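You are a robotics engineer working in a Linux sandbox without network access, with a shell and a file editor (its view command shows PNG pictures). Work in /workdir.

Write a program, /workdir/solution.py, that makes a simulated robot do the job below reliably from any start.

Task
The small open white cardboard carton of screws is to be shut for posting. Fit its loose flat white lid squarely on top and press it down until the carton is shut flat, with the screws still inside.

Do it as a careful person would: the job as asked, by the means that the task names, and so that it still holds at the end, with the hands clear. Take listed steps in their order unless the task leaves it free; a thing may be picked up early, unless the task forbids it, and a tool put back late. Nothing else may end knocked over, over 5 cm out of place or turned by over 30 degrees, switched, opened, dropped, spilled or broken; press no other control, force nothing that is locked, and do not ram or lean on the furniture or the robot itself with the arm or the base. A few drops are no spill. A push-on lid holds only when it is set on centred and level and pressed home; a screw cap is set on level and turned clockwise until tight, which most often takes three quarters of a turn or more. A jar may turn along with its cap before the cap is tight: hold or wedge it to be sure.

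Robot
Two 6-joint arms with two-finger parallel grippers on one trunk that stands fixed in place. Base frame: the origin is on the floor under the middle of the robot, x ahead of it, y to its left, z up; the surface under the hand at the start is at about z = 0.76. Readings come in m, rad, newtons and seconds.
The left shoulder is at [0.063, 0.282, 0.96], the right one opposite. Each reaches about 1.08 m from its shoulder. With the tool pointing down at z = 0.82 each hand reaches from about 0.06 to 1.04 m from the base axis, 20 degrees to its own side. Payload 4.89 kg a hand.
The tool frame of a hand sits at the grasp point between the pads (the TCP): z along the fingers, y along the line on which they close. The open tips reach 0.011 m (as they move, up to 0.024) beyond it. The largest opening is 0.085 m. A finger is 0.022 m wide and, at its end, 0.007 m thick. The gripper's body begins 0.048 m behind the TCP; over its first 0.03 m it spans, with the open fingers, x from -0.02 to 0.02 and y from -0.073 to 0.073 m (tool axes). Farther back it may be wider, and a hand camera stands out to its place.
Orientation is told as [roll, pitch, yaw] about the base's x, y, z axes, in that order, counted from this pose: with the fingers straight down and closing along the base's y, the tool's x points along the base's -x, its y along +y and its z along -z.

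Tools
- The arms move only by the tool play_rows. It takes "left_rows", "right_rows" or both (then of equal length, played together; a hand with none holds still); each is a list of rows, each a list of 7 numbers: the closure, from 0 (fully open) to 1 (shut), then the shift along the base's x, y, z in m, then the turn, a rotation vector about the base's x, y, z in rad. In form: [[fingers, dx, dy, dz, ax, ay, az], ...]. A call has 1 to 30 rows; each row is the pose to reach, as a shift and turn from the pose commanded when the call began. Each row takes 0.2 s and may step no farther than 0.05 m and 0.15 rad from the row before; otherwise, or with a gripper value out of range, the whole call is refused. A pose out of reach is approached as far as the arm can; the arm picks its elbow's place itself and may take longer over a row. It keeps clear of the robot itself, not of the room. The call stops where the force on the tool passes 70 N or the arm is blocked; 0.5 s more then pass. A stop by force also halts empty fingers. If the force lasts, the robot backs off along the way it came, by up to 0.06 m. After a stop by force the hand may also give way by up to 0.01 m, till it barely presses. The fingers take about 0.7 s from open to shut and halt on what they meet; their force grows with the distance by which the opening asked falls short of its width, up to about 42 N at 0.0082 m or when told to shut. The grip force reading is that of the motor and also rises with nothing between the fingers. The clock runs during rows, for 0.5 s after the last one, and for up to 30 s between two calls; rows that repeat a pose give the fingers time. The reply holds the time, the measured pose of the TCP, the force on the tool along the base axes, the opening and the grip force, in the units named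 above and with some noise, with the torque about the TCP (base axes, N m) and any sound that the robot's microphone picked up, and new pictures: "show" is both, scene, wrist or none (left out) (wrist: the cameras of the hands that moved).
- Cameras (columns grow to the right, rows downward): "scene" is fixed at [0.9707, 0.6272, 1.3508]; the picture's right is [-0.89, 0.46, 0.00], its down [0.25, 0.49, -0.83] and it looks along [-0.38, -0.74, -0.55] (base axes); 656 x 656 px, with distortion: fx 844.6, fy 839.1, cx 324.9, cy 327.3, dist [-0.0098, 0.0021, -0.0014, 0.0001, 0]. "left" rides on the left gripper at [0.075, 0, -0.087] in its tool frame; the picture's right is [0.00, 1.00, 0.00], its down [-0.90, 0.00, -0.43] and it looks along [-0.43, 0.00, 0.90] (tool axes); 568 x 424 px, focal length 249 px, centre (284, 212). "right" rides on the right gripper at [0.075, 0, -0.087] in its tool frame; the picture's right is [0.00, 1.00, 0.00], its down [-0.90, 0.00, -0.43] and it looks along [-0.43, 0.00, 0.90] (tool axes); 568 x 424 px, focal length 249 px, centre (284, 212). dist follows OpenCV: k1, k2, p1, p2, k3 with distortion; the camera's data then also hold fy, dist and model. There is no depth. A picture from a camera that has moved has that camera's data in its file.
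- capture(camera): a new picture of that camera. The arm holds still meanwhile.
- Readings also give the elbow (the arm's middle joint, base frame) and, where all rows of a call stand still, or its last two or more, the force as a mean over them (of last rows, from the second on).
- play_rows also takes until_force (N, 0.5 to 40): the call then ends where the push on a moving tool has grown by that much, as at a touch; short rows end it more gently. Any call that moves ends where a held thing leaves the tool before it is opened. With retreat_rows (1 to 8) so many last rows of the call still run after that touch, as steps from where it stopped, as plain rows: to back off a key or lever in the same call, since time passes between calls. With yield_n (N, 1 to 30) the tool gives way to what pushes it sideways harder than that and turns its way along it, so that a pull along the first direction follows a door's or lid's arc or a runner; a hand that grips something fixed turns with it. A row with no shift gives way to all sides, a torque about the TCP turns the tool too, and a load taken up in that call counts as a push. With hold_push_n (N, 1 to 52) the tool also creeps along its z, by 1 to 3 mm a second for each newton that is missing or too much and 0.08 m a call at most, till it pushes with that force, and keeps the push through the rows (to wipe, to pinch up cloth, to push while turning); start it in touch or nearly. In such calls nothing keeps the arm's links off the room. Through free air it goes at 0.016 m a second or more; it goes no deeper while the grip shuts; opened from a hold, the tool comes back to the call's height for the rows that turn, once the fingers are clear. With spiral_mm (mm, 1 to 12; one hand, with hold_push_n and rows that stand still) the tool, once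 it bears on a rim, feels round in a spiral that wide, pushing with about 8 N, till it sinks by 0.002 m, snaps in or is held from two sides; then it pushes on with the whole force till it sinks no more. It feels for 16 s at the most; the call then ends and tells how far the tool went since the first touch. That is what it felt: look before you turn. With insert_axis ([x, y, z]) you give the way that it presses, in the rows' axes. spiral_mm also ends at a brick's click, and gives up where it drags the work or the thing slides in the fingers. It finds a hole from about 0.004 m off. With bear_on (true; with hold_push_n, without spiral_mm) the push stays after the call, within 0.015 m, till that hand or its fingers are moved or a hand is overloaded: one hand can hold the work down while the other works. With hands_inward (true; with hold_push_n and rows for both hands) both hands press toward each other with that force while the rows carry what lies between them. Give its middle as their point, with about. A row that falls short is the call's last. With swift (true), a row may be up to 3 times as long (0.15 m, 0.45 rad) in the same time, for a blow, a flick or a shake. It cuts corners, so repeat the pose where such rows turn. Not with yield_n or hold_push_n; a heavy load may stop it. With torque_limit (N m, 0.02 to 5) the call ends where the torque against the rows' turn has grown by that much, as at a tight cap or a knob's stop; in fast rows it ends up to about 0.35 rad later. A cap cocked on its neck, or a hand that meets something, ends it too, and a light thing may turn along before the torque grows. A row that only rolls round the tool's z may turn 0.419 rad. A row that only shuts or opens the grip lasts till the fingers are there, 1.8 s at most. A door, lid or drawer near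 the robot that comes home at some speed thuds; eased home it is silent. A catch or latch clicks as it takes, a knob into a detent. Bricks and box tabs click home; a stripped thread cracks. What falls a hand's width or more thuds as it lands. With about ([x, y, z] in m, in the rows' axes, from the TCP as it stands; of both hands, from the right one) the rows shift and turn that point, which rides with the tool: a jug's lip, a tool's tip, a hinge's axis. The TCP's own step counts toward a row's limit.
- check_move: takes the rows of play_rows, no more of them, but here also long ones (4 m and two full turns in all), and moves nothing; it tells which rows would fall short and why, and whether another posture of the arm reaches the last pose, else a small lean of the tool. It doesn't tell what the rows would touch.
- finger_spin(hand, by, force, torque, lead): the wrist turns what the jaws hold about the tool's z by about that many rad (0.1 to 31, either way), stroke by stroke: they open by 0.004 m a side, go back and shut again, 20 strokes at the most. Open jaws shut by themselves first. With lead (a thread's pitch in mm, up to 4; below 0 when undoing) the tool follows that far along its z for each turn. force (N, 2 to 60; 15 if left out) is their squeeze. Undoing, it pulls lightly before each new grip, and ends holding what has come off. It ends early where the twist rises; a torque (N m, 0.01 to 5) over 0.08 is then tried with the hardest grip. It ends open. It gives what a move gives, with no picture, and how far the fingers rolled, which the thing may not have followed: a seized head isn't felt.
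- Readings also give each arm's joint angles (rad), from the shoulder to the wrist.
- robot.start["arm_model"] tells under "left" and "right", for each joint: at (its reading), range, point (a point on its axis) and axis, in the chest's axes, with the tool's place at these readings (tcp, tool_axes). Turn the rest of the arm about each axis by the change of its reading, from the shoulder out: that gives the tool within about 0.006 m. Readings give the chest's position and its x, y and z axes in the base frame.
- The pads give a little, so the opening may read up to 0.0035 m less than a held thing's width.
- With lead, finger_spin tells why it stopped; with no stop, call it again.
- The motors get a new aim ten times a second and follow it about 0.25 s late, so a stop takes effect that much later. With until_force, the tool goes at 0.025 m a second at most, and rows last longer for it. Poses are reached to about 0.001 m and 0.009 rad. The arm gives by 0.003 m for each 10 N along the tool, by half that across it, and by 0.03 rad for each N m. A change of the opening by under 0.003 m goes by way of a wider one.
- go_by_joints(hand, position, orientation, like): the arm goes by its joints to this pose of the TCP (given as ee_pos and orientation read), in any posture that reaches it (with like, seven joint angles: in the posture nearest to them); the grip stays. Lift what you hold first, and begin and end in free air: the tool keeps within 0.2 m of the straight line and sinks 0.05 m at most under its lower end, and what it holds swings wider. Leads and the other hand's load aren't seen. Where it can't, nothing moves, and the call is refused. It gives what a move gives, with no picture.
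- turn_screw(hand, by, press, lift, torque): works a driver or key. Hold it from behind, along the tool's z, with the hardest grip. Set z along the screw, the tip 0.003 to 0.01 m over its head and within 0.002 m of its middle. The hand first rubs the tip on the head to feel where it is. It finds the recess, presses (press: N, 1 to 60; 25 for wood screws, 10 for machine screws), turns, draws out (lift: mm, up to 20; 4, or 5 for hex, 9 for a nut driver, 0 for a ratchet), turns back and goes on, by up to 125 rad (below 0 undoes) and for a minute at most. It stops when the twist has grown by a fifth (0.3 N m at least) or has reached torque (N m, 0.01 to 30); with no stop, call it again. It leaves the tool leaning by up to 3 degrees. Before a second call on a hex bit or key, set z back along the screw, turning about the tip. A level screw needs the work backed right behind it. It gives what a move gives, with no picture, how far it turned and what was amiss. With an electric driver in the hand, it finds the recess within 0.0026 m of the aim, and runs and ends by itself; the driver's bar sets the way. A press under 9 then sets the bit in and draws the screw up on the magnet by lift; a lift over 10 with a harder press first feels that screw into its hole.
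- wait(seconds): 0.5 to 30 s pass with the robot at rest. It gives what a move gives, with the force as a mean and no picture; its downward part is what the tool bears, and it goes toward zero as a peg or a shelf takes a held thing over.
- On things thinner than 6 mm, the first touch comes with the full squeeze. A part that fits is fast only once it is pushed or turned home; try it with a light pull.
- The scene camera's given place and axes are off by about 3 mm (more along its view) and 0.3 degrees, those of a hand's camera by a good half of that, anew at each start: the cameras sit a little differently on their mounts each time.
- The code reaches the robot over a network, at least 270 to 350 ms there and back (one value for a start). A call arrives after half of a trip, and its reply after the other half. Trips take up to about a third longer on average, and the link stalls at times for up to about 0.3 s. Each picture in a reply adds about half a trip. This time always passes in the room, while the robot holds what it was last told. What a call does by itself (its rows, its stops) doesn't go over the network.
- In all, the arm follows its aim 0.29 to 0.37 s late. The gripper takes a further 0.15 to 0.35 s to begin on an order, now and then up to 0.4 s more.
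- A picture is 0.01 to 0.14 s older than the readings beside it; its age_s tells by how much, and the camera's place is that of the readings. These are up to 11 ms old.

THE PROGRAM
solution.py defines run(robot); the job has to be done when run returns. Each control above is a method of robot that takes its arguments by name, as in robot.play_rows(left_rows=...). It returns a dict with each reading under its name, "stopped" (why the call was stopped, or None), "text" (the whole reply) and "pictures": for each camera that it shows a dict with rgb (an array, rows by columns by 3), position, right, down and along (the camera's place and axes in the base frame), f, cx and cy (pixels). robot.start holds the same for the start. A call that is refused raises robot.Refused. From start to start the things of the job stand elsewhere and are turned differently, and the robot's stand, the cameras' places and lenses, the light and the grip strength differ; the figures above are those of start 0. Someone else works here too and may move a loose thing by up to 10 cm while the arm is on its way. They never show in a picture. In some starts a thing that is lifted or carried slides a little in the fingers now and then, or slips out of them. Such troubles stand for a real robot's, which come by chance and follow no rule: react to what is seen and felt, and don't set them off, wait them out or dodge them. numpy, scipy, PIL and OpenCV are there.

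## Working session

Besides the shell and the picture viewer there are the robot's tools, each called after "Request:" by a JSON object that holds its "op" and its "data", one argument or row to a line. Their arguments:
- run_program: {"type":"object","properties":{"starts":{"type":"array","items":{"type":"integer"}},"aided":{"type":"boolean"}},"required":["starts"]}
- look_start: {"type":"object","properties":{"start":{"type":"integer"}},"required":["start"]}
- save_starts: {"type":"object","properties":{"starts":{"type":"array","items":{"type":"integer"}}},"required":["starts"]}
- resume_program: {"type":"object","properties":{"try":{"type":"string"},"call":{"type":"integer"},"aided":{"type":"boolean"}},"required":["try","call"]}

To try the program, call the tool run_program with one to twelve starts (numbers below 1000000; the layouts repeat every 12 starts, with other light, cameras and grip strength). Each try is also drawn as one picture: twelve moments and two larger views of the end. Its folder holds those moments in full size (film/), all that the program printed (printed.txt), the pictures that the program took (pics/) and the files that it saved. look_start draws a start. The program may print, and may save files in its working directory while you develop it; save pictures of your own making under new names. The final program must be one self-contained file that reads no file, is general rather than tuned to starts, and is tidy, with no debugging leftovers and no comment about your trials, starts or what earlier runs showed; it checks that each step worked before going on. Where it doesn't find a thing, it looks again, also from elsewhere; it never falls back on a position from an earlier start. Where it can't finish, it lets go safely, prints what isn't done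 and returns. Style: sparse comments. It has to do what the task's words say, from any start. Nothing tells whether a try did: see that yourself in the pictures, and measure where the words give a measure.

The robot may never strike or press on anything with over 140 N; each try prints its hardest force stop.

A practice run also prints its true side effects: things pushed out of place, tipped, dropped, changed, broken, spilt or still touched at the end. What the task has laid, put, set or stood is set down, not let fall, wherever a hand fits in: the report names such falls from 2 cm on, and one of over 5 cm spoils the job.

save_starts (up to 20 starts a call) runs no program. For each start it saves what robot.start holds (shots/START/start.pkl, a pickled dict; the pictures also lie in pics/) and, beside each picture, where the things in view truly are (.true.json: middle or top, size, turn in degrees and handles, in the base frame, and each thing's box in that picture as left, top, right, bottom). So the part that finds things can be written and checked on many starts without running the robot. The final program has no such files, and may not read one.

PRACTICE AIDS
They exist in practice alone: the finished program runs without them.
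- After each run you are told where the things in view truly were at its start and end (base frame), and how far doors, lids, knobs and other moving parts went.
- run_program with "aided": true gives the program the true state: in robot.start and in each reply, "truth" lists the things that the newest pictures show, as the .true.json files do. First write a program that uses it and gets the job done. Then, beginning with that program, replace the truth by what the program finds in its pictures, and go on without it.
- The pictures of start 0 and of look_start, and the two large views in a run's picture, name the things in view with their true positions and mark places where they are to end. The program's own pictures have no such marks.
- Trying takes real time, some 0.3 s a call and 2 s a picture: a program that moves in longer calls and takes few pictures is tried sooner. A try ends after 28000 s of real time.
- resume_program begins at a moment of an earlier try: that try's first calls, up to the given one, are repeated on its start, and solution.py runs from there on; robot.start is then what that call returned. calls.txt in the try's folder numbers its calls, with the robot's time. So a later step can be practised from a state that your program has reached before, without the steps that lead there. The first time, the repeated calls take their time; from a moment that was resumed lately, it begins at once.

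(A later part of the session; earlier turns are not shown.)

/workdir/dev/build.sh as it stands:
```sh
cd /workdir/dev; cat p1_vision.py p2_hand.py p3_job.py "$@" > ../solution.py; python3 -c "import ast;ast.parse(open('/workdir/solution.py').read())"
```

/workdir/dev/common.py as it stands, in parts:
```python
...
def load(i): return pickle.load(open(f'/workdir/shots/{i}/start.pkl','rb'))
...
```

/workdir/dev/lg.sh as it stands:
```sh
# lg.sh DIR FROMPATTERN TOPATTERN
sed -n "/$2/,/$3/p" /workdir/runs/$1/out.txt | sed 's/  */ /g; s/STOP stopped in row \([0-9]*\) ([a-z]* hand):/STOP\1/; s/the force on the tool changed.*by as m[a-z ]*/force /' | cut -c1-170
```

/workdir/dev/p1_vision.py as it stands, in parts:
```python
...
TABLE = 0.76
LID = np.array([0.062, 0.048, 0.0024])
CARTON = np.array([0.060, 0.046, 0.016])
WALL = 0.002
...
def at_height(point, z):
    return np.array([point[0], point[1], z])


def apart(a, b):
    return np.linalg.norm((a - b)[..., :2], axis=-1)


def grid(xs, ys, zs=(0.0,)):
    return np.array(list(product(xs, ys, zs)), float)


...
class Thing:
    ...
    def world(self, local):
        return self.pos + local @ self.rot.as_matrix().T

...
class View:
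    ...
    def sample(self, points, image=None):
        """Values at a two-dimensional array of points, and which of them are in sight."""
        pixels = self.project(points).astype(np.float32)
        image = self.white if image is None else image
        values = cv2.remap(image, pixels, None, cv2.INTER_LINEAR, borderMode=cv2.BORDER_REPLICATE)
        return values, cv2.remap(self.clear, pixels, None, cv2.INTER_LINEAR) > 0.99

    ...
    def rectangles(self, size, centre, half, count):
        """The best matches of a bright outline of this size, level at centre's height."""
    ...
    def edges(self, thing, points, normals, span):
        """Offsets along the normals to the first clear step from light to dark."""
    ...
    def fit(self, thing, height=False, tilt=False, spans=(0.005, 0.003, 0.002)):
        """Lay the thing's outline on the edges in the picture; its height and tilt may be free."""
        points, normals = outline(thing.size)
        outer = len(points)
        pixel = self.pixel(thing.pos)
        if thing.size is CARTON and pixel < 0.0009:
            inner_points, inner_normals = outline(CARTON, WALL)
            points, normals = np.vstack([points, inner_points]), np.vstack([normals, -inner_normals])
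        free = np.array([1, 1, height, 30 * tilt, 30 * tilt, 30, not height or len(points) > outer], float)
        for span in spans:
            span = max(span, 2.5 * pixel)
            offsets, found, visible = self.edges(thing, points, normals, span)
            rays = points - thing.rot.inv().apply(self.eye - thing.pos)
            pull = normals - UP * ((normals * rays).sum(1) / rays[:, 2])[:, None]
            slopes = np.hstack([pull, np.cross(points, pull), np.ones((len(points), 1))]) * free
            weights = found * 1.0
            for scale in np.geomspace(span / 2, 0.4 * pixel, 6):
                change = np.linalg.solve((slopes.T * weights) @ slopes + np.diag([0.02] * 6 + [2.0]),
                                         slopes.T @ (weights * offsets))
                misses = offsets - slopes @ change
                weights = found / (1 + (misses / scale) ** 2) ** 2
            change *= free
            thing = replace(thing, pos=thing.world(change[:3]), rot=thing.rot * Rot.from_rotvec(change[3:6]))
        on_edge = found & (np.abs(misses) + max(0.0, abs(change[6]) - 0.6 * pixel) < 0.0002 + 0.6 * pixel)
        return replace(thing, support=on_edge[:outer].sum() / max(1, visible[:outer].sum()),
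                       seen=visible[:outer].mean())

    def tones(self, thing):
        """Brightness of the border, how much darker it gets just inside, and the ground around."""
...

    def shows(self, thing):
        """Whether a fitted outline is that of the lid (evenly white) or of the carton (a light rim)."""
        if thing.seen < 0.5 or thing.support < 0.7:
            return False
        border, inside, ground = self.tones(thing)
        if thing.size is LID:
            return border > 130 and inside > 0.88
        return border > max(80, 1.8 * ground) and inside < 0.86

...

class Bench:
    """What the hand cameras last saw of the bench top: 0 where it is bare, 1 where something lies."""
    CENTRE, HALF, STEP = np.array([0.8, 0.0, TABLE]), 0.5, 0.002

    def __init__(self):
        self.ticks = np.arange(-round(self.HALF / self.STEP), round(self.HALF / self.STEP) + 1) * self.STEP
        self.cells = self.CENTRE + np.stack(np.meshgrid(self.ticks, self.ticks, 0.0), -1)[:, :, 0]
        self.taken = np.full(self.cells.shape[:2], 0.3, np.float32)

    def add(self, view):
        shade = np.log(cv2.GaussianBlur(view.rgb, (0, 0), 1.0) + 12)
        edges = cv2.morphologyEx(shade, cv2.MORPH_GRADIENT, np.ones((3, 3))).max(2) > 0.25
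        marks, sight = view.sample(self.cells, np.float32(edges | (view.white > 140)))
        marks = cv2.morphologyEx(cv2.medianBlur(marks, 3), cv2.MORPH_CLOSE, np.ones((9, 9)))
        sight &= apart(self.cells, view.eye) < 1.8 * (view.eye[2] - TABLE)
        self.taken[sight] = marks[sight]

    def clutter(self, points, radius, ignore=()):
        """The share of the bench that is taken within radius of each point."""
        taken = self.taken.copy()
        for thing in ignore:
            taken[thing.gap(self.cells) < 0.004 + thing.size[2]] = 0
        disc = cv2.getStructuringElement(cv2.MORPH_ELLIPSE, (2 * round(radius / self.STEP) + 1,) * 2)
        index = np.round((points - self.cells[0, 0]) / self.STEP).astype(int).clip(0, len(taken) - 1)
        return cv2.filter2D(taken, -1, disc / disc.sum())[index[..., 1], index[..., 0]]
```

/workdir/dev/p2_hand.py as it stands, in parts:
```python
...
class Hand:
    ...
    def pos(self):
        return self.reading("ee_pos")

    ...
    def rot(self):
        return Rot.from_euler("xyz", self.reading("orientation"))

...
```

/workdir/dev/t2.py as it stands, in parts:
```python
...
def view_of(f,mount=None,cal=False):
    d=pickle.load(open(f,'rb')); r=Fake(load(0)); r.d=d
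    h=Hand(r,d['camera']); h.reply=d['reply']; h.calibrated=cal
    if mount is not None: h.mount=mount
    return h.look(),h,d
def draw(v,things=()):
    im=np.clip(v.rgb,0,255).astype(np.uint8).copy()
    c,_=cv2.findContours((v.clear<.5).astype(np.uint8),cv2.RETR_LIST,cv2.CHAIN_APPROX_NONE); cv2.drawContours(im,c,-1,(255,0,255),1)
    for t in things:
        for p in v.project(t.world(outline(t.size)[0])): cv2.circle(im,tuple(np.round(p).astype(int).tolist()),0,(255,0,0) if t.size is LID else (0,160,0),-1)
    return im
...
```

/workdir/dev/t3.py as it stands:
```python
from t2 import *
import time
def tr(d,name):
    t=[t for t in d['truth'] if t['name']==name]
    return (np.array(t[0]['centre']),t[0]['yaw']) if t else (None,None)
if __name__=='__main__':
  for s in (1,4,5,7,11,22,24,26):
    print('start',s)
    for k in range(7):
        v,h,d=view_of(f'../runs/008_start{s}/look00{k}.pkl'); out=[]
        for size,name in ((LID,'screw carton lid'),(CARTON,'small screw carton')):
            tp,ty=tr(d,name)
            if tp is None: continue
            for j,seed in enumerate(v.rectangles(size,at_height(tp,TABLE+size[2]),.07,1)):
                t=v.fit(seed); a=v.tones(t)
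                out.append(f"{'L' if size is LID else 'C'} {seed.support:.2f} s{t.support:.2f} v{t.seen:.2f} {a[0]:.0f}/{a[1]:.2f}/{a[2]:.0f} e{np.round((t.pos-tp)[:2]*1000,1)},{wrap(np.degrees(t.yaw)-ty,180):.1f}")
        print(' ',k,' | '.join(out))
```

View /tmp/a.png

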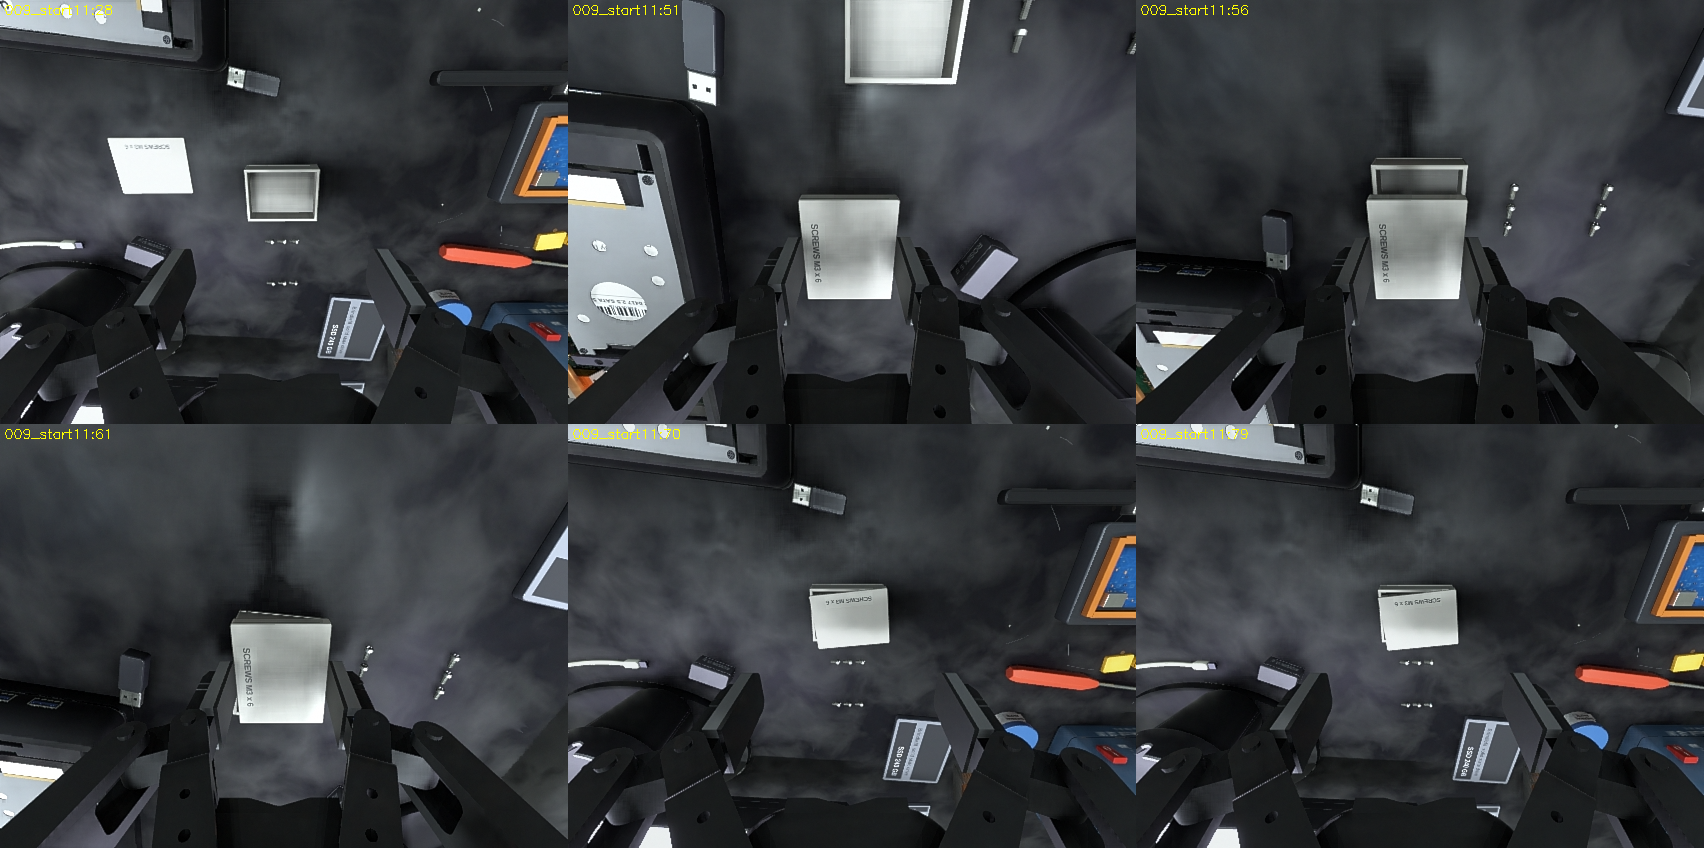

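```bash
cd /workdir/runs; grep -h '^G\|^F' 010_*/out.txt 011_*/out.txt | sed 's/  */ /g' | sort -k1,2 | cut -c1-130; sed -n '/> press/,/< press/p' 009_start11/out.txt | sed 's/  */ /g' | cut -c1-120; for s in 2 5 7; do sed -n '/> press/,/< press/p' 009_start$s/out.txt | sed 's/  */ /g; s/STOP.*muc//' | cut -c1-140; done
```

```text
F FAIL z0.7796>0.7812 w0.0501 g0.1 F5.6 -> w0.0468 g1.7 [ -0.5 1.3 -20.8] t1 e[0.9 0.4] stopped in row 2 (right hand): the held th
F FAIL z0.7797>0.7813 w0.0474 g0.1 F1.9 -> w0.0475 g0.0 [ 2.6 -0.7 -35.3] t0 e[-0.6 0.3] 
F FAIL z0.7797>0.7834 w0.0469 g0.0 F2.5 -> w0.0469 g0.1 [ -3.6 1.2 -36.6] t0 e[-0.1 -0.9] 
F FAIL z0.7798>0.7814 w0.0477 g4.7 F1.4 -> w0.0465 g0.0 [ 1.2 -0.4 -34.9] t0 e[0.9 0.4] 
F FAIL z0.7814>0.7814 w0.0473 g2.2 F7.0 -> w0.0465 g0.1 [ 8.3 -0.4 -38.7] t0 e[-0.6 0.6] 
F OK z0.7796>0.7811 w0.0475 g5.6 F8.8 -> w0.0475 g5.7 [ -0.1 0.4 -20.1] t0 e[ 0.3 -0.5] 
F OK z0.7796>0.7812 w0.0476 g3.7 F10.0 -> w0.0476 g3.4 [ -0.3 -1.7 -20.7] t0 e[-0.6 0.6] 
F OK z0.7796>0.7812 w0.0479 g2.5 F10.3 -> w0.048 g1.4 [ -0.2 -0.5 -20.7] t0 e[-0.1 -0.9] 
F OK z0.7797>0.7813 w0.0478 g3.1 F8.5 -> w0.0478 g2.6 [ 0.1 -0.6 -20.1] t0 e[ 0.3 -0.5] 
F OK z0.7798>0.7814 w0.0474 g5.6 F7.8 -> w0.0474 g6.0 [ -0.3 0.1 -19.8] t0 e[0.5 0.1] 
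F OK z0.7798>0.7814 w0.0475 g3.0 F8.5 -> w0.0475 g3.1 [ -0.1 0.1 -20.4] t0 e[0.5 0.1] 
F OK z0.7800>0.7813 w0.0476 g2.7 F7.9 -> w0.0476 g2.8 [ -0.4 0.2 -19.7] t0 e[0.5 0.1] 
F OK z0.7800>0.7815 w0.0477 g4.0 F10.4 -> w0.0477 g4.6 [ 0.2 -0.2 -20.5] t0 e[0.9 0.4] 
F OK z0.7806>0.7814 w0.0476 g4.8 F7.1 -> w0.0476 g5.5 [ 0.2 0.8 -20.5] t0 e[-0.6 0.3] 
F OK z0.7809>0.7813 w0.0474 g6.3 F7.0 -> w0.0474 g6.0 [ 0.4 -0.3 -19.9] t1 e[-0.1 -0.9] 
F OK z0.7812>0.7814 w0.0479 g5.0 F6.4 -> w0.0479 g4.6 [ -0.5 -0.1 -19.5] t0 e[-0.6 0.6] 
F OK z0.7814>0.7814 w0.0475 g5.8 F7.8 -> w0.0475 g5.8 [ -0.4 -0.6 -20. ] t0 e[-0.6 0.3] 
F OK z0.7815>0.7814 w0.0481 g3.2 F6.8 -> w0.0481 g2.5 [ -0.2 -0.6 -20.2] t0 e[ 0.3 -0.5] 
G FAIL z0.7797>0.7815 w0.0476 g7.9 F15.5 -> w0.0453 g0.1 [ 1.5 0.8 -33.6] t0 row 13 : the held thing lef
G FAIL z0.7798>0.7812 w0.0478 g8.1 F14.7 -> w0.0453 g0.1 [ 0.8 1.4 -25.7] t0 row 5 : the held thing left
G FAIL z0.7798>0.7814 w0.0477 g6.6 F14.6 -> w0.0456 g0.1 [-14.9 -0.3 -33.6] t0 row 10 : the held thing lef
G FAIL z0.7800>0.7813 w0.0476 g8.3 F14.0 -> w0.0451 g0.0 [ 1.9 -0.9 -31.2] t0 e[0.3 0.7] stopped in row 6 (right hand): the held t
G FAIL z0.7811>0.7813 w0.0475 g5.9 F11.0 -> w0.0456 g0.1 [ -1.3 0.6 -24.9] t0 e[0.6 0.9] stopped in row 5 (right hand): the held t
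G OK z0.7795>0.7813 w0.0476 g6.2 F13.7 -> w0.0476 g4.8 [ -0.2 -0.2 -20. ] t0 
G OK z0.7796>0.7810 w0.0473 g5.3 F13.7 -> w0.0473 g7.2 [ -0.4 -0.1 -20.8] t0 e[ 0.1 -0.4] 
G OK z0.7796>0.7811 w0.0476 g5.8 F14.1 -> w0.0476 g5.6 [ 0.1 1.2 -19.8] t0 
G OK z0.7796>0.7812 w0.0475 g6.3 F12.9 -> w0.0475 g5.2 [ -0.5 -0.1 -20.3] t0 
G OK z0.7796>0.7812 w0.0478 g7.0 F12.7 -> w0.0478 g6.5 [ 0.1 -1.1 -20.5] t0 
G OK z0.7796>0.7812 w0.048 g7.7 F13.6 -> w0.048 g6.6 [ 0.3 -0.2 -20.4] t0 
G OK z0.7796>0.7813 w0.0478 g4.6 F13.5 -> w0.0478 g7.6 [ 0.4 0.5 -20.6] t0 
G OK z0.7796>0.7814 w0.0476 g7.2 F15.7 -> w0.0476 g6.3 [ -0.6 -1.1 -20.5] t0 e[-0.3 0.6] 
G OK z0.7796>0.7814 w0.0477 g6.7 F14.9 -> w0.0477 g5.6 [ -0.2 0.5 -20.7] t0 e[ 0.1 -0.4] 
G OK z0.7796>0.7815 w0.0476 g7.5 F12.7 -> w0.0476 g7.6 [ -0.5 -0.4 -20.1] t0 e[ 0.5 -0.6] 
G OK z0.7797>0.7810 w0.0486 g6.6 F15.5 -> w0.0474 g3.7 [ 0.3 0.6 -19.8] t0 e[0.6 0.9] 
G OK z0.7797>0.7811 w0.0479 g5.7 F13.5 -> w0.0475 g3.2 [ -0.3 -0.1 -20.4] t0 e[0.3 0.7] 
G OK z0.7797>0.7812 w0.0476 g4.6 F15.7 -> w0.0476 g3.7 [ -0.5 0.3 -20. ] t0 
G OK z0.7797>0.7813 w0.0473 g5.4 F15.8 -> w0.0473 g4.5 [ 0.1 -1.1 -19.9] t0 
G OK z0.7797>0.7813 w0.0476 g4.2 F14.9 -> w0.0476 g4.2 [ -0.1 -0.5 -20.5] t0 
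G OK z0.7797>0.7813 w0.0477 g4.5 F12.7 -> w0.0477 g4.0 [ 0. -0.9 -20.2] t0 
G OK z0.7797>0.7814 w0.0475 g5.1 F10.9 -> w0.0475 g4.7 [ -0.2 -0.3 -19.9] t0 e[-0.3 0.6] 
G OK z0.7797>0.7814 w0.0475 g5.9 F15.3 -> w0.0475 g5.9 [ -0.2 0.4 -20.2] t0 e[-0.6 -0.8] 
G OK z0.7797>0.7814 w0.0479 g6.0 F15.8 -> w0.0479 g5.6 [ -0.2 0.2 -19.8] t0 e[-0.3 0.6] 
G OK z0.7797>0.7815 w0.0476 g7.9 F14.1 -> w0.0476 g7.5 [ 0.4 -0.3 -20. ] t0 
G OK z0.7798>0.7811 w0.0482 g6.2 F15.7 -> w0.0474 g3.6 [ -0.1 -1.7 -20.2] t0 e[ 0.5 -0.6] 
G OK z0.7798>0.7813 w0.0476 g7.8 F15.7 -> w0.0476 g6.9 [ -0.2 0.7 -20.2] t0 
G OK z0.7798>0.7813 w0.0477 g4.6 F13.6 -> w0.0477 g3.7 [ -0.2 -0.5 -20.6] t0 
G OK z0.7798>0.7814 w0.0478 g8.5 F15.2 -> w0.0478 g7.2 [ -0.5 -0.9 -19.6] t0 e[ 0.1 -0.4] 
G OK z0.7799>0.7812 w0.0477 g4.5 F12.1 -> w0.0477 g4.5 [ 0.1 0.1 -20. ] t0 
G OK z0.7799>0.7813 w0.0476 g6.1 F13.5 -> w0.0476 g5.8 [ 0.3 0.8 -19.8] t0 
G OK z0.7807>0.7814 w0.0474 g7.4 F12.6 -> w0.0474 g6.9 [ -0.2 -0.5 -20.6] t0 e[0.3 0.7] 
G OK z0.7808>0.7813 w0.0475 g8.1 F12.8 -> w0.0475 g7.0 [ 0.2 -0.4 -19.8] t1 e[ 0.5 -0.6] 
G OK z0.7816>0.7811 w0.0478 g4.3 F10.3 -> w0.0478 g3.8 [ 0.4 -0.8 -20.4] t0 e[0.6 0.9] 
G OK z0.7817>0.7814 w0.0476 g6.1 F11.3 -> w0.0476 g5.6 [ 0.2 -1.1 -19.7] t0 e[-0.6 -0.8] 
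G OK z0.7818>0.7812 w0.0471 g6.5 F12.8 -> w0.0478 g6.0 [ 0.1 -1.3 -20.6] t0 e[-0.6 -0.8] 
> press
 71 t138 r [0.8145 0.0323 0.8798] [ -0.1 0. -83.7] w 0.0001 g 29.8 F (0.5 -0.4 0.9) 
 72 t142 r [0.8146 0.0328 0.8107] [ -0.1 0. -83.7] w 0.0001 g 30.3 F (0.1 0.5 -0.5) 
 73 t144 r [0.8144 0.0331 0.8021] [ -0.1 0. -83.7] w 0.0001 g 26.9 F (0.9 -0.1 1.2) STOP stopped in row 7 (right hand): 
 74 t148 r [0.8156 0.0331 0.802 ] [ 0.4 0.1 -83.7] w 0.0001 g 27.1 F (0.3 -0.1 2.0) STOP stopped in row 13 (right hand):
 75 t149 r [0.815 0.0327 0.8071] [ -0.2 -0.2 -83.7] w 0.0001 g 29.7 F (-0.3 -0.5 0.6) 
 76 t151 r [0.815 0.0329 0.8019] [ -0.2 -0.2 -83.7] w 0.0001 g 26.8 F (-0.2 0.4 1.1) STOP stopped in row 6 (right hand):
< press None
> press
 47 t76 r [0.6993 0.0958 0.8805] [ 0.1 -0.5 -10.2] w 0.0001 g 21.9 F (0.5 -0.9 0.2) 
 48 t80 r [0.7001 0.0962 0.8114] [ 0. -0.5 -10.2] w 0.0001 g 22.0 F (-1.2 0.3 -0.5) 
 49 t82 r [0.6992 0.0955 0.8032] [ 0.1 -0.5 -10.2] w 0.0001 g 18.3 F (0.8 -0.1 1.4)  
 50 t85 r [0.7005 0.0971 0.8019] [ 0.1 -0.5 -10.2] w 0.0001 g 17.8 F (-0.5 0.2 2.1) STOP stopped in row 12 (right hand): the force on the to
 51 t86 r [0.7003 0.0961 0.8074] [ 0.1 -0.5 -10.2] w 0.0001 g 22.5 F (0.8 0.5 -0.3) 
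 52 t88 r [0.7002 0.0961 0.8022] [ 0.1 -0.5 -10.2] w 0.0001 g 17.8 F (-0.3 0.4 0.5)  
< press None
> press
 94 t189 r [0.7427 0.1183 0.8797] [ 0. -0.1 89.5] w 0.0001 g 26.0 F (0.1 0.1 -0.4) 
 95 t193 r [0.7426 0.118 0.8092] [ 0. -0.1 89.5] w 0.0001 g 26.0 F (-0.3 -0.2 0.8) 
 96 t195 r [0.7427 0.1187 0.8033] [ 0. -0.1 89.5] w 0.0001 g 22.3 F (-0.1 0.1 1.8)  
 97 t199 r [0.7437 0.1193 0.802 ] [ 0. -0.1 89.5] w 0.0001 g 21.8 F (-0.3 1.0 2.1) STOP stopped in row 13 (right hand): the force on the too
 98 t200 r [0.7428 0.1193 0.8077] [ 0. -0.1 89.5] w 0.0001 g 25.2 F (0.4 0.6 0.0) 
 99 t202 r [0.7428 0.1189 0.8023] [ 0. -0.1 89.5] w 0.0001 g 22.1 F (0.6 -0.6 0.7)  
< press None
> press
 65 t118 r [0.8113 0.0309 0.8804] [ 0.1 -0.1 89.1] w 0.0 g 31.2 F (-0.3 -0.9 0.3) 
 66 t122 r [0.811 0.0316 0.8094] [ 0.1 0. 89.1] w 0.0 g 30.5 F (-0.9 0.1 1.0) 
 67 t124 r [0.8111 0.0316 0.8033] [ 0.1 -0.1 89. ] w 0.0 g 27.9 F (0.9 -0.2 1.0)  
 68 t128 r [0.8112 0.0312 0.802 ] [-0.2 -0.2 89.1] w 0.0 g 28.0 F (1.2 -0.1 2.3) STOP stopped in row 13 (right hand): the force on the tool 
 69 t129 r [0.811 0.0312 0.807 ] [-0.2 -0.2 89.1] w 0.0 g 30.6 F (0.4 -0.2 0.0) 
 70 t131 r [0.8111 0.0313 0.8022] [-0.2 -0.2 89.1] w 0.0 g 27.5 F (-0.5 0.5 1.0)  
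< press None
```

```bash
cd /workdir/dev; cp p1_vision.py p1_old.py; cp p2_hand.py p2_old.py; cp p3_job.py p3_old.py
python3 - <<'E'
s=open('p1_vision.py').read()
s=s.replace("LID = np.array([0.062, 0.048, 0.0024])","LID = np.array([0.062, 0.048, 0.0008])")
s=s.replace("""        free = np.array([1, 1, height, 30 * tilt, 30 * tilt, 30, not height or len(points) > outer], float)
        for span in spans:
            span = max(span, 2.5 * pixel)
            offsets, found, visible = self.edges(thing, points, normals, span)
""","""        free = np.array([1, 1, height, 30 * tilt, 30 * tilt, 30, not height], float)
        for span in np.maximum(spans, 2.5 * pixel):
            offsets, found, visible = self.edges(thing, points, normals, span)
            found[outer:] &= span < 1.2 * WALL
""")
a=s.index("    def shows(self, thing):"); b=s.index("class Bench:")
s=s[:a]+'''    def likeness(self, thing):
        """From 0 to 1: how much a fitted outline is like the lid (evenly white) or the carton (a light rim)."""
        if thing.seen < 0.5 or thing.support < 0.7 or thing.rise < -0.004 or thing.tilt > 0.6:
            return 0.0
        border, inside, ground = self.tones(thing)
        if not (border > max(80, 1.8 * ground) and (inside > 0.88 if thing.size is LID else inside < 0.86)):
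            return 0.0
        return thing.support * thing.seen * min(1.0, border / 150)

    def search(self, size, centre, half, raised=False):
        """Things of this size round centre, the likeliest first; with raised, also lying on something."""
        def likely(things):
            return sorted(filter(self.likeness, things), key=self.likeness, reverse=True)

        def seeds(rise):
            return self.rectangles(size, at_height(centre, TABLE + size[2] + rise), half, 3 if rise else 5)

        starts = seeds(0) + (seeds(CARTON[2]) if raised and size is LID else [])
        found = likely(map(self.fit, starts))
        if raised and not (found and found[0].support > (0.92 if size is LID else 0.8)):
            found = likely(found + [self.fit(seed, True, True, (0.008, 0.005, 0.003, 0.002))
                                    for seed in starts + seeds(CARTON[2] / 2)])
        return found


'''+s[b:]
open('p1_vision.py','w').write(s)
E
cat > t11.py <<'E'
# all stored hand pictures: search results against truth
from t3 import *
import sys,glob
from multiprocessing import Pool
def one(f):
    d=pickle.load(open(f,'rb'))
    if d['camera']=='scene' or not d.get('truth'): return None
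    v,h,d=view_of(f,d.get('mount') if d['camera']=='right' else None,d.get('mount') is not None)
    if h.pos[2]<.87: return None
    out=[]
    for size,name in ((LID,'screw carton lid'),(CARTON,'small screw carton')):
        tp,ty=tr(d,name); k='L' if size is LID else 'C'
        c=h.pos+h.rot.apply([0,0,-1])*(h.pos[2]-.76)/h.rot.apply([0,0,1])[2]*1.5
        hit=False
        for j,t in enumerate(v.search(size,c,.2,True)):
            ok=tp is not None and apart(t.pos,tp)<.02
            if ok and hit: continue
            hit|=ok
            if ok and t.support>.9 and abs(t.pos[2]-tp[2]-size[2]/2)<.003 and j==0 and v.tones(t)[0]>140: continue
            out.append(f"{k}{'' if ok else '?'}{j} {t.pos.round(3)} t{np.degrees(t.tilt):.0f} s{t.support:.2f} v{t.seen:.2f} {[round(float(x),2) for x in v.tones(t)]}")
        if tp is not None and not hit and np.abs(tp-c)[:2].max()<.15: out.append(f'{k} MISS {tp}')
    return f[8:]+' '+' | '.join(out) if out else None
if __name__=='__main__':
    fs=sorted(sum((glob.glob(f'../runs/{p}/look*.pkl') for p in sys.argv[1:]),[]))
    cv2.setNumThreads(1)
    with Pool(4) as p:
        for r in p.imap(one,fs):
            if r: print(r)
E
nproc; time python3 t11.py '008_*' '009_*'
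```

```text
2
008_start1/look001.pkl C?0 [0.97  0.103 0.797] t0 s1.00 v0.73 [125.71, 0.42, 21.56]
008_start1/look005.pkl C0 [1.041 0.027 0.776] t0 s0.95 v1.00 [118.89, 0.61, 18.67] | C?1 [1.043 0.116 0.776] t0 s0.71 v0.88 [84.11, 0.71, 24.32]
008_start1/look006.pkl C?1 [1.007 0.118 0.776] t0 s0.82 v0.77 [114.64, 0.47, 24.69]
008_start11/look002.pkl L?1 [0.991 0.025 0.761] t0 s0.81 v0.75 [137.04, 1.03, 37.22] | L?2 [0.992 0.035 0.777] t0 s0.77 v0.55 [224.63, 0.95, 62.91]
008_start11/look005.pkl L?1 [0.989 0.026 0.761] t0 s0.72 v1.00 [94.5, 0.89, 34.43] | C?1 [0.958 0.118 0.776] t0 s0.75 v1.00 [155.75, 0.47, 38.93] | C?2 [1.09  0.103 0.776] t0 s0.98 v1.00 [102.01, 0.76, 38.61]
008_start22/look001.pkl C?0 [0.967 0.102 0.798] t1 s1.00 v0.69 [173.64, 0.44, 33.6]
008_start22/look003.pkl C?0 [ 1.023 -0.027  0.78 ] t5 s0.84 v1.00 [140.95, 0.69, 38.16] | C?1 [ 1.023 -0.027  0.78 ] t5 s0.84 v1.00 [140.95, 0.69, 38.75] | C2 [ 1.03  -0.027  0.776] t0 s0.70 v1.00 [137.45, 0.68, 36.79]
008_start22/look005.pkl C0 [ 1.046 -0.029  0.776] t0 s0.97 v1.00 [137.61, 0.64, 27.19] | C?1 [1.135 0.106 0.776] t0 s0.97 v1.00 [100.03, 0.81, 34.86] | C?2 [1.004 0.121 0.776] t0 s0.71 v0.86 [129.09, 0.59, 32.19]
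008_start22/look006.pkl C?1 [1.006 0.116 0.776] t0 s0.73 v1.00 [141.66, 0.46, 34.16]
008_start24/look000.pkl L?1 [0.876 0.074 0.761] t0 s0.91 v1.00 [114.39, 1.1, 36.72] | C0 [0.874 0.071 0.782] t1 s1.00 v1.00 [211.2, 0.51, 36.53]
008_start24/look001.pkl C?0 [0.969 0.054 0.794] t6 s0.80 v1.00 [172.78, 0.45, 33.15] | C1 [0.871 0.067 0.777] t5 s0.94 v0.52 [222.92, 0.36, 38.64]
008_start24/look002.pkl C?0 [0.877 0.055 0.776] t4 s0.79 v0.81 [149.36, 0.78, 38.0] | C?1 [0.872 0.043 0.787] t6 s0.83 v0.73 [140.77, 0.75, 38.09] | C?2 [0.867 0.056 0.782] t7 s0.95 v0.59 [198.43, 0.36, 39.96] | C?3 [0.871 0.051 0.779] t12 s0.81 v0.66 [141.64, 0.74, 38.21]
008_start24/look005.pkl C?1 [1.003 0.071 0.776] t0 s0.75 v1.00 [143.43, 0.56, 34.75] | C?2 [1.039 0.068 0.776] t0 s0.73 v1.00 [121.29, 0.66, 33.53]
008_start26/look005.pkl C?0 [0.96  0.123 0.773] t2 s0.80 v1.00 [142.82, 0.41, 30.68] | C?1 [0.935 0.106 0.787] t8 s0.77 v1.00 [142.41, 0.41, 24.98] | C?2 [0.956 0.121 0.776] t0 s0.75 v1.00 [139.15, 0.42, 31.05] | C?3 [0.991 0.118 0.776] t0 s0.80 v0.94 [118.91, 0.58, 29.84]
008_start26/look006.pkl L0 [ 0.792 -0.079  0.758] t0 s1.00 v0.66 [253.3, 1.0, 71.94] | L?1 [ 0.78  -0.062  0.772] t8 s0.89 v0.59 [254.33, 0.98, 71.47] | L?2 [ 0.777 -0.061  0.777] t0 s0.79 v0.61 [230.25, 1.07, 70.96]
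008_start4/look005.pkl C?0 [0.958 0.122 0.776] t0 s0.73 v1.00 [138.46, 0.43, 30.49] | C?1 [1.091 0.106 0.776] t0 s0.98 v1.00 [94.96, 0.69, 30.64] | C?2 [0.998 0.119 0.774] t0 s0.75 v0.92 [117.42, 0.56, 29.93] | C?3 [0.995 0.118 0.776] t0 s0.75 v0.92 [116.64, 0.57, 30.29]
008_start5/look000.pkl C?0 [0.906 0.153 0.787] t9 s0.86 v0.77 [141.08, 0.72, 41.54]
008_start5/look002.pkl L?1 [0.923 0.164 0.761] t0 s0.77 v1.00 [112.49, 1.05, 54.71]
008_start5/look005.pkl C?2 [1.003 0.166 0.776] t0 s0.97 v0.61 [143.26, 0.48, 37.38]
008_start7/look000.pkl C0 [0.941 0.034 0.776] t8 s0.87 v0.72 [148.76, 0.85, 42.21]
008_start7/look001.pkl C?0 [0.931 0.035 0.778] t4 s0.84 v1.00 [144.97, 0.69, 31.48] | C?1 [0.931 0.035 0.778] t4 s0.83 v1.00 [145.03, 0.69, 31.43] | C?2 [0.921 0.104 0.793] t6 s0.84 v0.91 [159.88, 0.45, 28.02]
008_start7/look002.pkl L?1 [0.955 0.034 0.761] t0 s0.86 v1.00 [108.35, 0.93, 38.86]
008_start7/look005.pkl C?2 [0.956 0.12  0.776] t0 s0.75 v1.00 [133.14, 0.43, 31.3] | C?3 [1.087 0.104 0.776] t0 s0.97 v1.00 [85.33, 0.74, 31.03]
008_start7/look006.pkl C?2 [0.957 0.119 0.776] t0 s0.80 v0.70 [171.78, 0.44, 44.07]
009_start0/look009.pkl L?1 [0.876 0.076 0.761] t0 s0.91 v1.00 [94.46, 0.94, 26.61] | L?2 [ 0.719 -0.109  0.761] t0 s0.82 v0.59 [137.14, 0.99, 17.26] | C?1 [1.009 0.068 0.776] t0 s0.84 v0.69 [125.73, 0.47, 28.64]
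009_start0/look011.pkl C0 [0.878 0.062 0.777] t5 s0.81 v1.00 [135.93, 0.77, 27.32]
009_start0/look013.pkl C0 [0.878 0.076 0.776] t0 s0.81 v1.00 [195.54, 0.42, 39.04] | C?1 [1.007 0.075 0.776] t0 s0.75 v1.00 [140.41, 0.54, 31.68]
009_start0/look028.pkl C?1 [1.008 0.072 0.776] t0 s0.72 v0.94 [139.47, 0.47, 30.98]
009_start0/look076.pkl C?0 [0.976 0.055 0.795] t7 s0.75 v0.89 [146.74, 0.43, 26.44] | C?1 [1.009 0.073 0.775] t2 s0.74 v0.89 [146.49, 0.52, 33.17] | C?2 [1.009 0.073 0.775] t2 s0.74 v0.89 [146.28, 0.52, 33.21] | C?3 [1.008 0.072 0.776] t0 s0.72 v0.89 [147.71, 0.49, 33.5] | C MISS [ 0.839 -0.009  0.768]
009_start0/look085.pkl C?0 [0.976 0.053 0.8  ] t4 s0.80 v0.92 [144.1, 0.43, 26.98] | C?1 [1.008 0.072 0.776] t0 s0.73 v0.92 [144.14, 0.47, 31.4] | C?2 [1.009 0.073 0.775] t2 s0.72 v0.91 [142.28, 0.5, 31.01] | C?3 [1.009 0.073 0.775] t2 s0.72 v0.91 [142.23, 0.5, 31.11] | C MISS [ 0.84  -0.01   0.768]
009_start1/look003.pkl C?0 [1.015 0.028 0.776] t0 s0.82 v0.61 [88.55, 0.78, 30.65]
009_start1/look009.pkl L?1 [ 0.723 -0.056  0.761] t0 s0.76 v0.66 [127.08, 0.98, 16.96] | C?0 [1.009 0.118 0.776] t0 s0.82 v0.70 [127.13, 0.47, 29.17]
009_start1/look011.pkl C?0 [1.013 0.029 0.776] t0 s0.91 v0.52 [88.67, 0.8, 29.31]
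009_start1/look015.pkl C?1 [1.003 0.118 0.776] t0 s0.92 v0.58 [116.35, 0.53, 24.98] | C?2 [1.036 0.094 0.776] t0 s0.74 v0.59 [84.4, 0.43, 20.28]
009_start1/look017.pkl C0 [1.037 0.028 0.776] t0 s0.97 v1.00 [129.44, 0.49, 23.31] | C?1 [1.    0.119 0.776] t0 s0.73 v1.00 [102.18, 0.6, 24.08] | C?2 [1.036 0.116 0.776] t0 s0.71 v0.98 [84.18, 0.83, 24.89]
009_start1/look034.pkl C?2 [0.974 0.106 0.791] t6 s0.78 v1.00 [139.13, 0.42, 24.4] | C?3 [1.009 0.123 0.772] t0 s0.75 v1.00 [138.72, 0.46, 27.98] | C?4 [1.003 0.122 0.776] t0 s0.73 v1.00 [135.97, 0.5, 29.32]
009_start1/look036.pkl C?0 [0.976 0.102 0.788] t1 s0.77 v1.00 [122.84, 0.42, 23.08] | C?1 [1.    0.117 0.779] t6 s0.75 v1.00 [121.16, 0.45, 27.61] | C?2 [1.001 0.119 0.776] t0 s0.73 v1.00 [113.39, 0.6, 27.45] | C3 [0.811 0.039 0.78 ] t7 s1.00 v0.62 [119.04, 0.35, 23.57] | C?4 [1.036 0.116 0.776] t0 s0.70 v1.00 [94.71, 0.85, 28.45]
009_start1/look038.pkl C?2 [0.973 0.115 0.789] t4 s0.75 v1.00 [137.72, 0.42, 27.18] | C?3 [1.002 0.125 0.776] t0 s0.73 v1.00 [129.38, 0.6, 29.59]
009_start1/look040.pkl C?2 [0.973 0.117 0.789] t5 s0.78 v1.00 [135.24, 0.42, 26.37] | C?3 [1.002 0.125 0.776] t0 s0.73 v1.00 [128.52, 0.6, 28.47] | C?4 [1.038 0.122 0.776] t0 s0.72 v1.00 [108.92, 0.78, 30.25]
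009_start1/look044.pkl C?2 [0.982 0.102 0.784] t5 s0.94 v0.81 [130.79, 0.42, 21.52] | C?3 [0.982 0.102 0.784] t5 s0.94 v0.81 [130.44, 0.42, 21.43] | C?4 [1.005 0.119 0.775] t2 s0.94 v0.56 [128.51, 0.44, 26.86] | C?6 [1.002 0.118 0.776] t0 s0.94 v0.56 [122.77, 0.5, 27.65] | C?7 [1.038 0.094 0.775] t3 s0.86 v0.55 [108.3, 0.43, 22.78] | C?8 [1.036 0.094 0.776] t0 s0.74 v0.55 [88.47, 0.44, 23.44]
009_start1/look046.pkl C?2 [0.974 0.116 0.788] t5 s0.73 v1.00 [142.33, 0.42, 27.75] | C?3 [1.002 0.125 0.776] t0 s0.73 v1.00 [133.4, 0.58, 31.04] | C?4 [1.038 0.121 0.776] t0 s0.72 v1.00 [117.59, 0.8, 32.03] | C?5 [1.022 0.111 0.787] t4 s0.70 v1.00 [116.74, 0.44, 32.19]
009_start1/look048.pkl C?2 [0.978 0.116 0.788] t3 s0.78 v1.00 [130.38, 0.42, 26.3] | C?3 [1.001 0.125 0.776] t0 s0.73 v1.00 [122.49, 0.61, 27.3] | C?4 [1.037 0.122 0.776] t0 s0.73 v1.00 [106.91, 0.75, 28.14] | C?5 [1.017 0.112 0.789] t2 s0.70 v1.00 [108.41, 0.43, 28.47]
009_start1/look052.pkl L?0 [ 0.877 -0.442  0.787] t8 s0.88 v1.00 [156.0, 0.93, 16.48] | L?1 [ 0.877 -0.442  0.787] t8 s0.86 v1.00 [156.47, 0.93, 16.0] | L?2 [ 0.918 -0.445  0.761] t0 s0.77 v1.00 [148.88, 1.0, 25.57] | L?3 [ 0.899 -0.464  0.761] t0 s0.73 v1.00 [143.43, 0.99, 32.36]
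009_start1/look054.pkl C?3 [0.973 0.12  0.789] t1 s0.77 v1.00 [133.72, 0.42, 28.33] | C?4 [1.    0.127 0.776] t0 s0.73 v1.00 [127.11, 0.64, 30.39] | C?5 [1.036 0.123 0.776] t0 s0.72 v1.00 [111.75, 0.77, 32.42]
009_start1/look056.pkl C?2 [0.977 0.116 0.788] t1 s0.77 v1.00 [133.58, 0.42, 26.87] | C?3 [1.002 0.125 0.776] t0 s0.73 v1.00 [127.69, 0.6, 28.54] | C?4 [1.037 0.122 0.776] t0 s0.70 v1.00 [107.66, 0.69, 29.78]
009_start1/look058.pkl C?2 [0.973 0.116 0.788] t5 s0.78 v1.00 [133.38, 0.41, 25.87] | C?3 [1.001 0.125 0.776] t0 s0.73 v1.00 [124.7, 0.62, 28.46] | C?4 [1.037 0.122 0.776] t0 s0.70 v1.00 [107.66, 0.78, 29.93]
009_start1/look061.pkl C?0 [1.007 0.131 0.776] t0 s0.87 v0.70 [205.37, 0.5, 41.62]
009_start1/look064.pkl C?0 [ 0.714 -0.194  0.776] t0 s0.88 v0.53 [105.94, 0.72, 23.62] | C MISS [0.811 0.04  0.772]
009_start1/look066.pkl C0 [0.814 0.028 0.775] t7 s0.77 v1.00 [146.16, 0.76, 45.14] | C?1 [0.798 0.008 0.797] t10 s0.78 v1.00 [133.83, 0.61, 39.18]
009_start1/look076.pkl C?0 [0.789 0.039 0.785] t1 s0.85 v0.75 [106.76, 0.65, 30.13]
009_start1/look078.pkl L?0 [ 0.635 -0.312  0.762] t7 s0.78 v1.00 [173.45, 0.96, 63.65]
009_start1/look080.pkl L?0 [ 0.623 -0.308  0.78 ] t4 s0.77 v1.00 [172.44, 0.98, 63.03] | L?1 [ 0.626 -0.309  0.775] t2 s0.77 v1.00 [172.23, 0.98, 62.9] | L?2 [ 0.624 -0.31   0.777] t0 s0.75 v1.00 [170.3, 0.99, 62.2]
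009_start1/look085.pkl C?0 [0.813 0.293 0.776] t0 s0.75 v0.50 [134.51, 0.67, 25.8] | C?1 [0.809 0.293 0.779] t2 s0.75 v0.50 [134.22, 0.68, 25.33]
009_start11/look009.pkl L?1 [ 0.673 -0.057  0.761] t0 s0.75 v0.69 [160.34, 0.99, 27.14] | C?0 [0.958 0.115 0.776] t0 s0.84 v0.69 [186.29, 0.48, 49.81]
009_start11/look011.pkl C?0 [0.969 0.019 0.776] t5 s0.90 v0.64 [167.55, 0.59, 35.72]
009_start11/look013.pkl C?1 [0.955 0.119 0.776] t0 s0.85 v0.84 [144.2, 0.46, 35.59]
009_start11/look070.pkl C?0 [0.992 0.118 0.774] t3 s0.79 v0.89 [144.17, 0.45, 41.99] | C MISS [0.812 0.03  0.768]
009_start11/look079.pkl C?0 [0.996 0.119 0.772] t0 s0.81 v0.89 [147.33, 0.47, 77.57] | C?1 [0.993 0.111 0.776] t10 s0.74 v0.95 [143.74, 0.46, 77.37] | C MISS [0.812 0.03  0.768]
009_start2/look007.pkl L?1 [0.701 0.095 0.761] t0 s0.75 v1.00 [93.29, 1.05, 34.58]
009_start2/look009.pkl L?1 [ 0.67  -0.055  0.761] t0 s0.82 v0.62 [133.68, 0.99, 18.84] | C?1 [0.953 0.116 0.776] t0 s0.80 v0.78 [147.52, 0.51, 36.48]
009_start2/look011.pkl L?1 [0.705 0.09  0.777] t0 s0.70 v0.73 [85.47, 0.89, 32.94]
009_start2/look046.pkl C MISS [0.699 0.095 0.768]
009_start2/look055.pkl C MISS [0.7   0.096 0.768]
009_start5/look003.pkl L?1 [ 0.719 -0.145  0.761] t0 s0.71 v0.59 [80.37, 0.92, 41.66] | C?1 [0.921 0.148 0.776] t0 s0.81 v0.81 [168.4, 0.64, 58.03]
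009_start5/look005.pkl L?1 [ 0.716 -0.154  0.761] t0 s0.73 v0.58 [86.76, 0.98, 42.79]
009_start5/look007.pkl L?1 [0.93  0.165 0.761] t0 s0.75 v1.00 [121.67, 0.89, 36.0]
009_start5/look009.pkl L?1 [ 0.723 -0.006  0.761] t0 s0.79 v0.66 [194.73, 1.0, 26.08] | C?1 [1.005 0.165 0.776] t0 s0.78 v0.78 [179.21, 0.48, 47.55]
009_start5/look013.pkl C?1 [1.032 0.171 0.776] t0 s0.77 v1.00 [151.69, 0.79, 52.23] | C?3 [0.997 0.175 0.776] t0 s0.72 v1.00 [168.01, 0.63, 49.54]
009_start5/look030.pkl L MISS [ 0.84  -0.03   0.761]
009_start5/look032.pkl C?2 [0.995 0.176 0.776] t0 s0.73 v1.00 [155.1, 0.76, 45.71] | C?3 [0.831 0.344 0.776] t0 s0.75 v1.00 [88.56, 0.3, 47.67]
009_start5/look093.pkl C MISS [0.742 0.118 0.768]
009_start5/look102.pkl C MISS [0.743 0.119 0.768]
009_start7/look003.pkl C0 [0.947 0.027 0.777] t1 s0.88 v0.50 [203.93, 0.51, 34.52] | C?1 [0.937 0.022 0.785] t6 s0.72 v0.50 [200.18, 0.51, 35.13]
009_start7/look009.pkl L?1 [ 0.671 -0.057  0.761] t0 s0.76 v0.66 [149.17, 0.99, 21.5] | L?2 [ 0.673 -0.06   0.777] t0 s0.84 v0.58 [146.65, 0.98, 21.45] | C?0 [0.956 0.115 0.776] t0 s0.83 v0.66 [162.34, 0.46, 41.45]
009_start7/look064.pkl C?0 [0.993 0.118 0.774] t2 s0.82 v0.89 [143.39, 0.46, 40.58] | C?1 [0.946 0.108 0.775] t8 s0.71 v0.66 [168.83, 0.43, 29.77] | C MISS [0.811 0.031 0.768]
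009_start7/look073.pkl C MISS [0.811 0.03  0.768]
real	0m39.022s
user	1m12.855s
sys	0m3.782s
```

```bash
cd /workdir/dev; cat > t12.py <<'E'
from t3 import *
import sys,glob
from multiprocessing import Pool
def even(v,t):
    vals,s=v.sample(t.world(grid(np.linspace(-.029,.029,20),np.linspace(-.022,.022,15)))[None]); a,b=np.percentile(vals[s],[15,85]); return a/b
def one(f):
    d=pickle.load(open(f,'rb'))
    if d['camera']=='scene' or not d.get('truth'): return []
    v,h,d=view_of(f,d.get('mount') if d['camera']=='right' else None,d.get('mount') is not None)
    if h.pos[2]<.87: return []
    tp,ty=tr(d,'screw carton lid')
    c=h.pos+h.rot.apply([0,0,-1])*(h.pos[2]-.76)/h.rot.apply([0,0,1])[2]*1.5
    return [(bool(tp is not None and apart(t.pos,tp)<.006),round(float(even(v,t)),2),round(float(t.support),2),round(float(t.seen),2),int(v.tones(t)[0])) for t in v.search(LID,c,.2,True)]
if __name__=='__main__':
    fs=sorted(sum((glob.glob(f'../runs/{p}/look*.pkl') for p in sys.argv[1:]),[]))
    cv2.setNumThreads(1)
    with Pool(2) as p: R=sum(p.map(one,fs),[])
    print('true',sorted(r[1:] for r in R if r[0])[:12], min(r[4] for r in R if r[0]))
    print('false',sorted((r[1:] for r in R if not r[0]),reverse=True)[:25])
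    v,h,d=view_of('../runs/009_start0/look013.pkl'); t=v.search(CARTON,np.array([.878,.076,.776]),.08)[0]
    v2,h,d=view_of('../runs/009_start5/look030.pkl')
    v3,h,d=view_of('../runs/009_start1/look017.pkl')
    a=cv2.resize(draw(v,[t])[120:332,142:426],None,fx=2,fy=2,interpolation=cv2.INTER_CUBIC)
    cv2.imwrite('/tmp/a.png',np.hstack([a,draw(v2),draw(v3)])[...,::-1])
E
python3 t12.py '008_*' '009_*'
```

```text
true [(0.6, 1.0, 1.0, 172), (0.6, 1.0, 1.0, 181), (0.68, 0.91, 1.0, 202), (0.68, 0.91, 1.0, 202), (0.68, 0.92, 1.0, 202), (0.68, 0.92, 1.0, 203), (0.69, 0.91, 1.0, 203), (0.69, 1.0, 1.0, 185), (0.69, 1.0, 1.0, 195), (0.69, 1.0, 1.0, 197), (0.69, 1.0, 1.0, 203), (0.7, 1.0, 1.0, 184)] 151
false [(0.99, 0.85, 0.52, 230), (0.99, 0.82, 0.52, 248), (0.99, 0.76, 0.59, 251), (0.99, 0.74, 0.61, 253), (0.98, 0.89, 0.59, 254), (0.98, 0.83, 0.55, 248), (0.97, 0.83, 0.55, 182), (0.96, 0.76, 0.59, 245), (0.93, 0.79, 0.61, 230), (0.79, 0.77, 1.0, 172), (0.79, 0.77, 1.0, 172), (0.78, 0.75, 1.0, 170), (0.7, 0.79, 0.66, 194), (0.64, 0.82, 0.62, 133), (0.64, 0.82, 0.59, 137), (0.64, 0.76, 0.66, 127), (0.64, 0.75, 0.69, 160), (0.63, 0.76, 0.66, 149), (0.55, 0.84, 0.58, 146), (0.55, 0.75, 1.0, 93), (0.53, 0.91, 1.0, 114), (0.53, 0.88, 1.0, 156), (0.53, 0.86, 1.0, 156), (0.52, 0.73, 1.0, 143), (0.5, 0.91, 1.0, 94)]
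```

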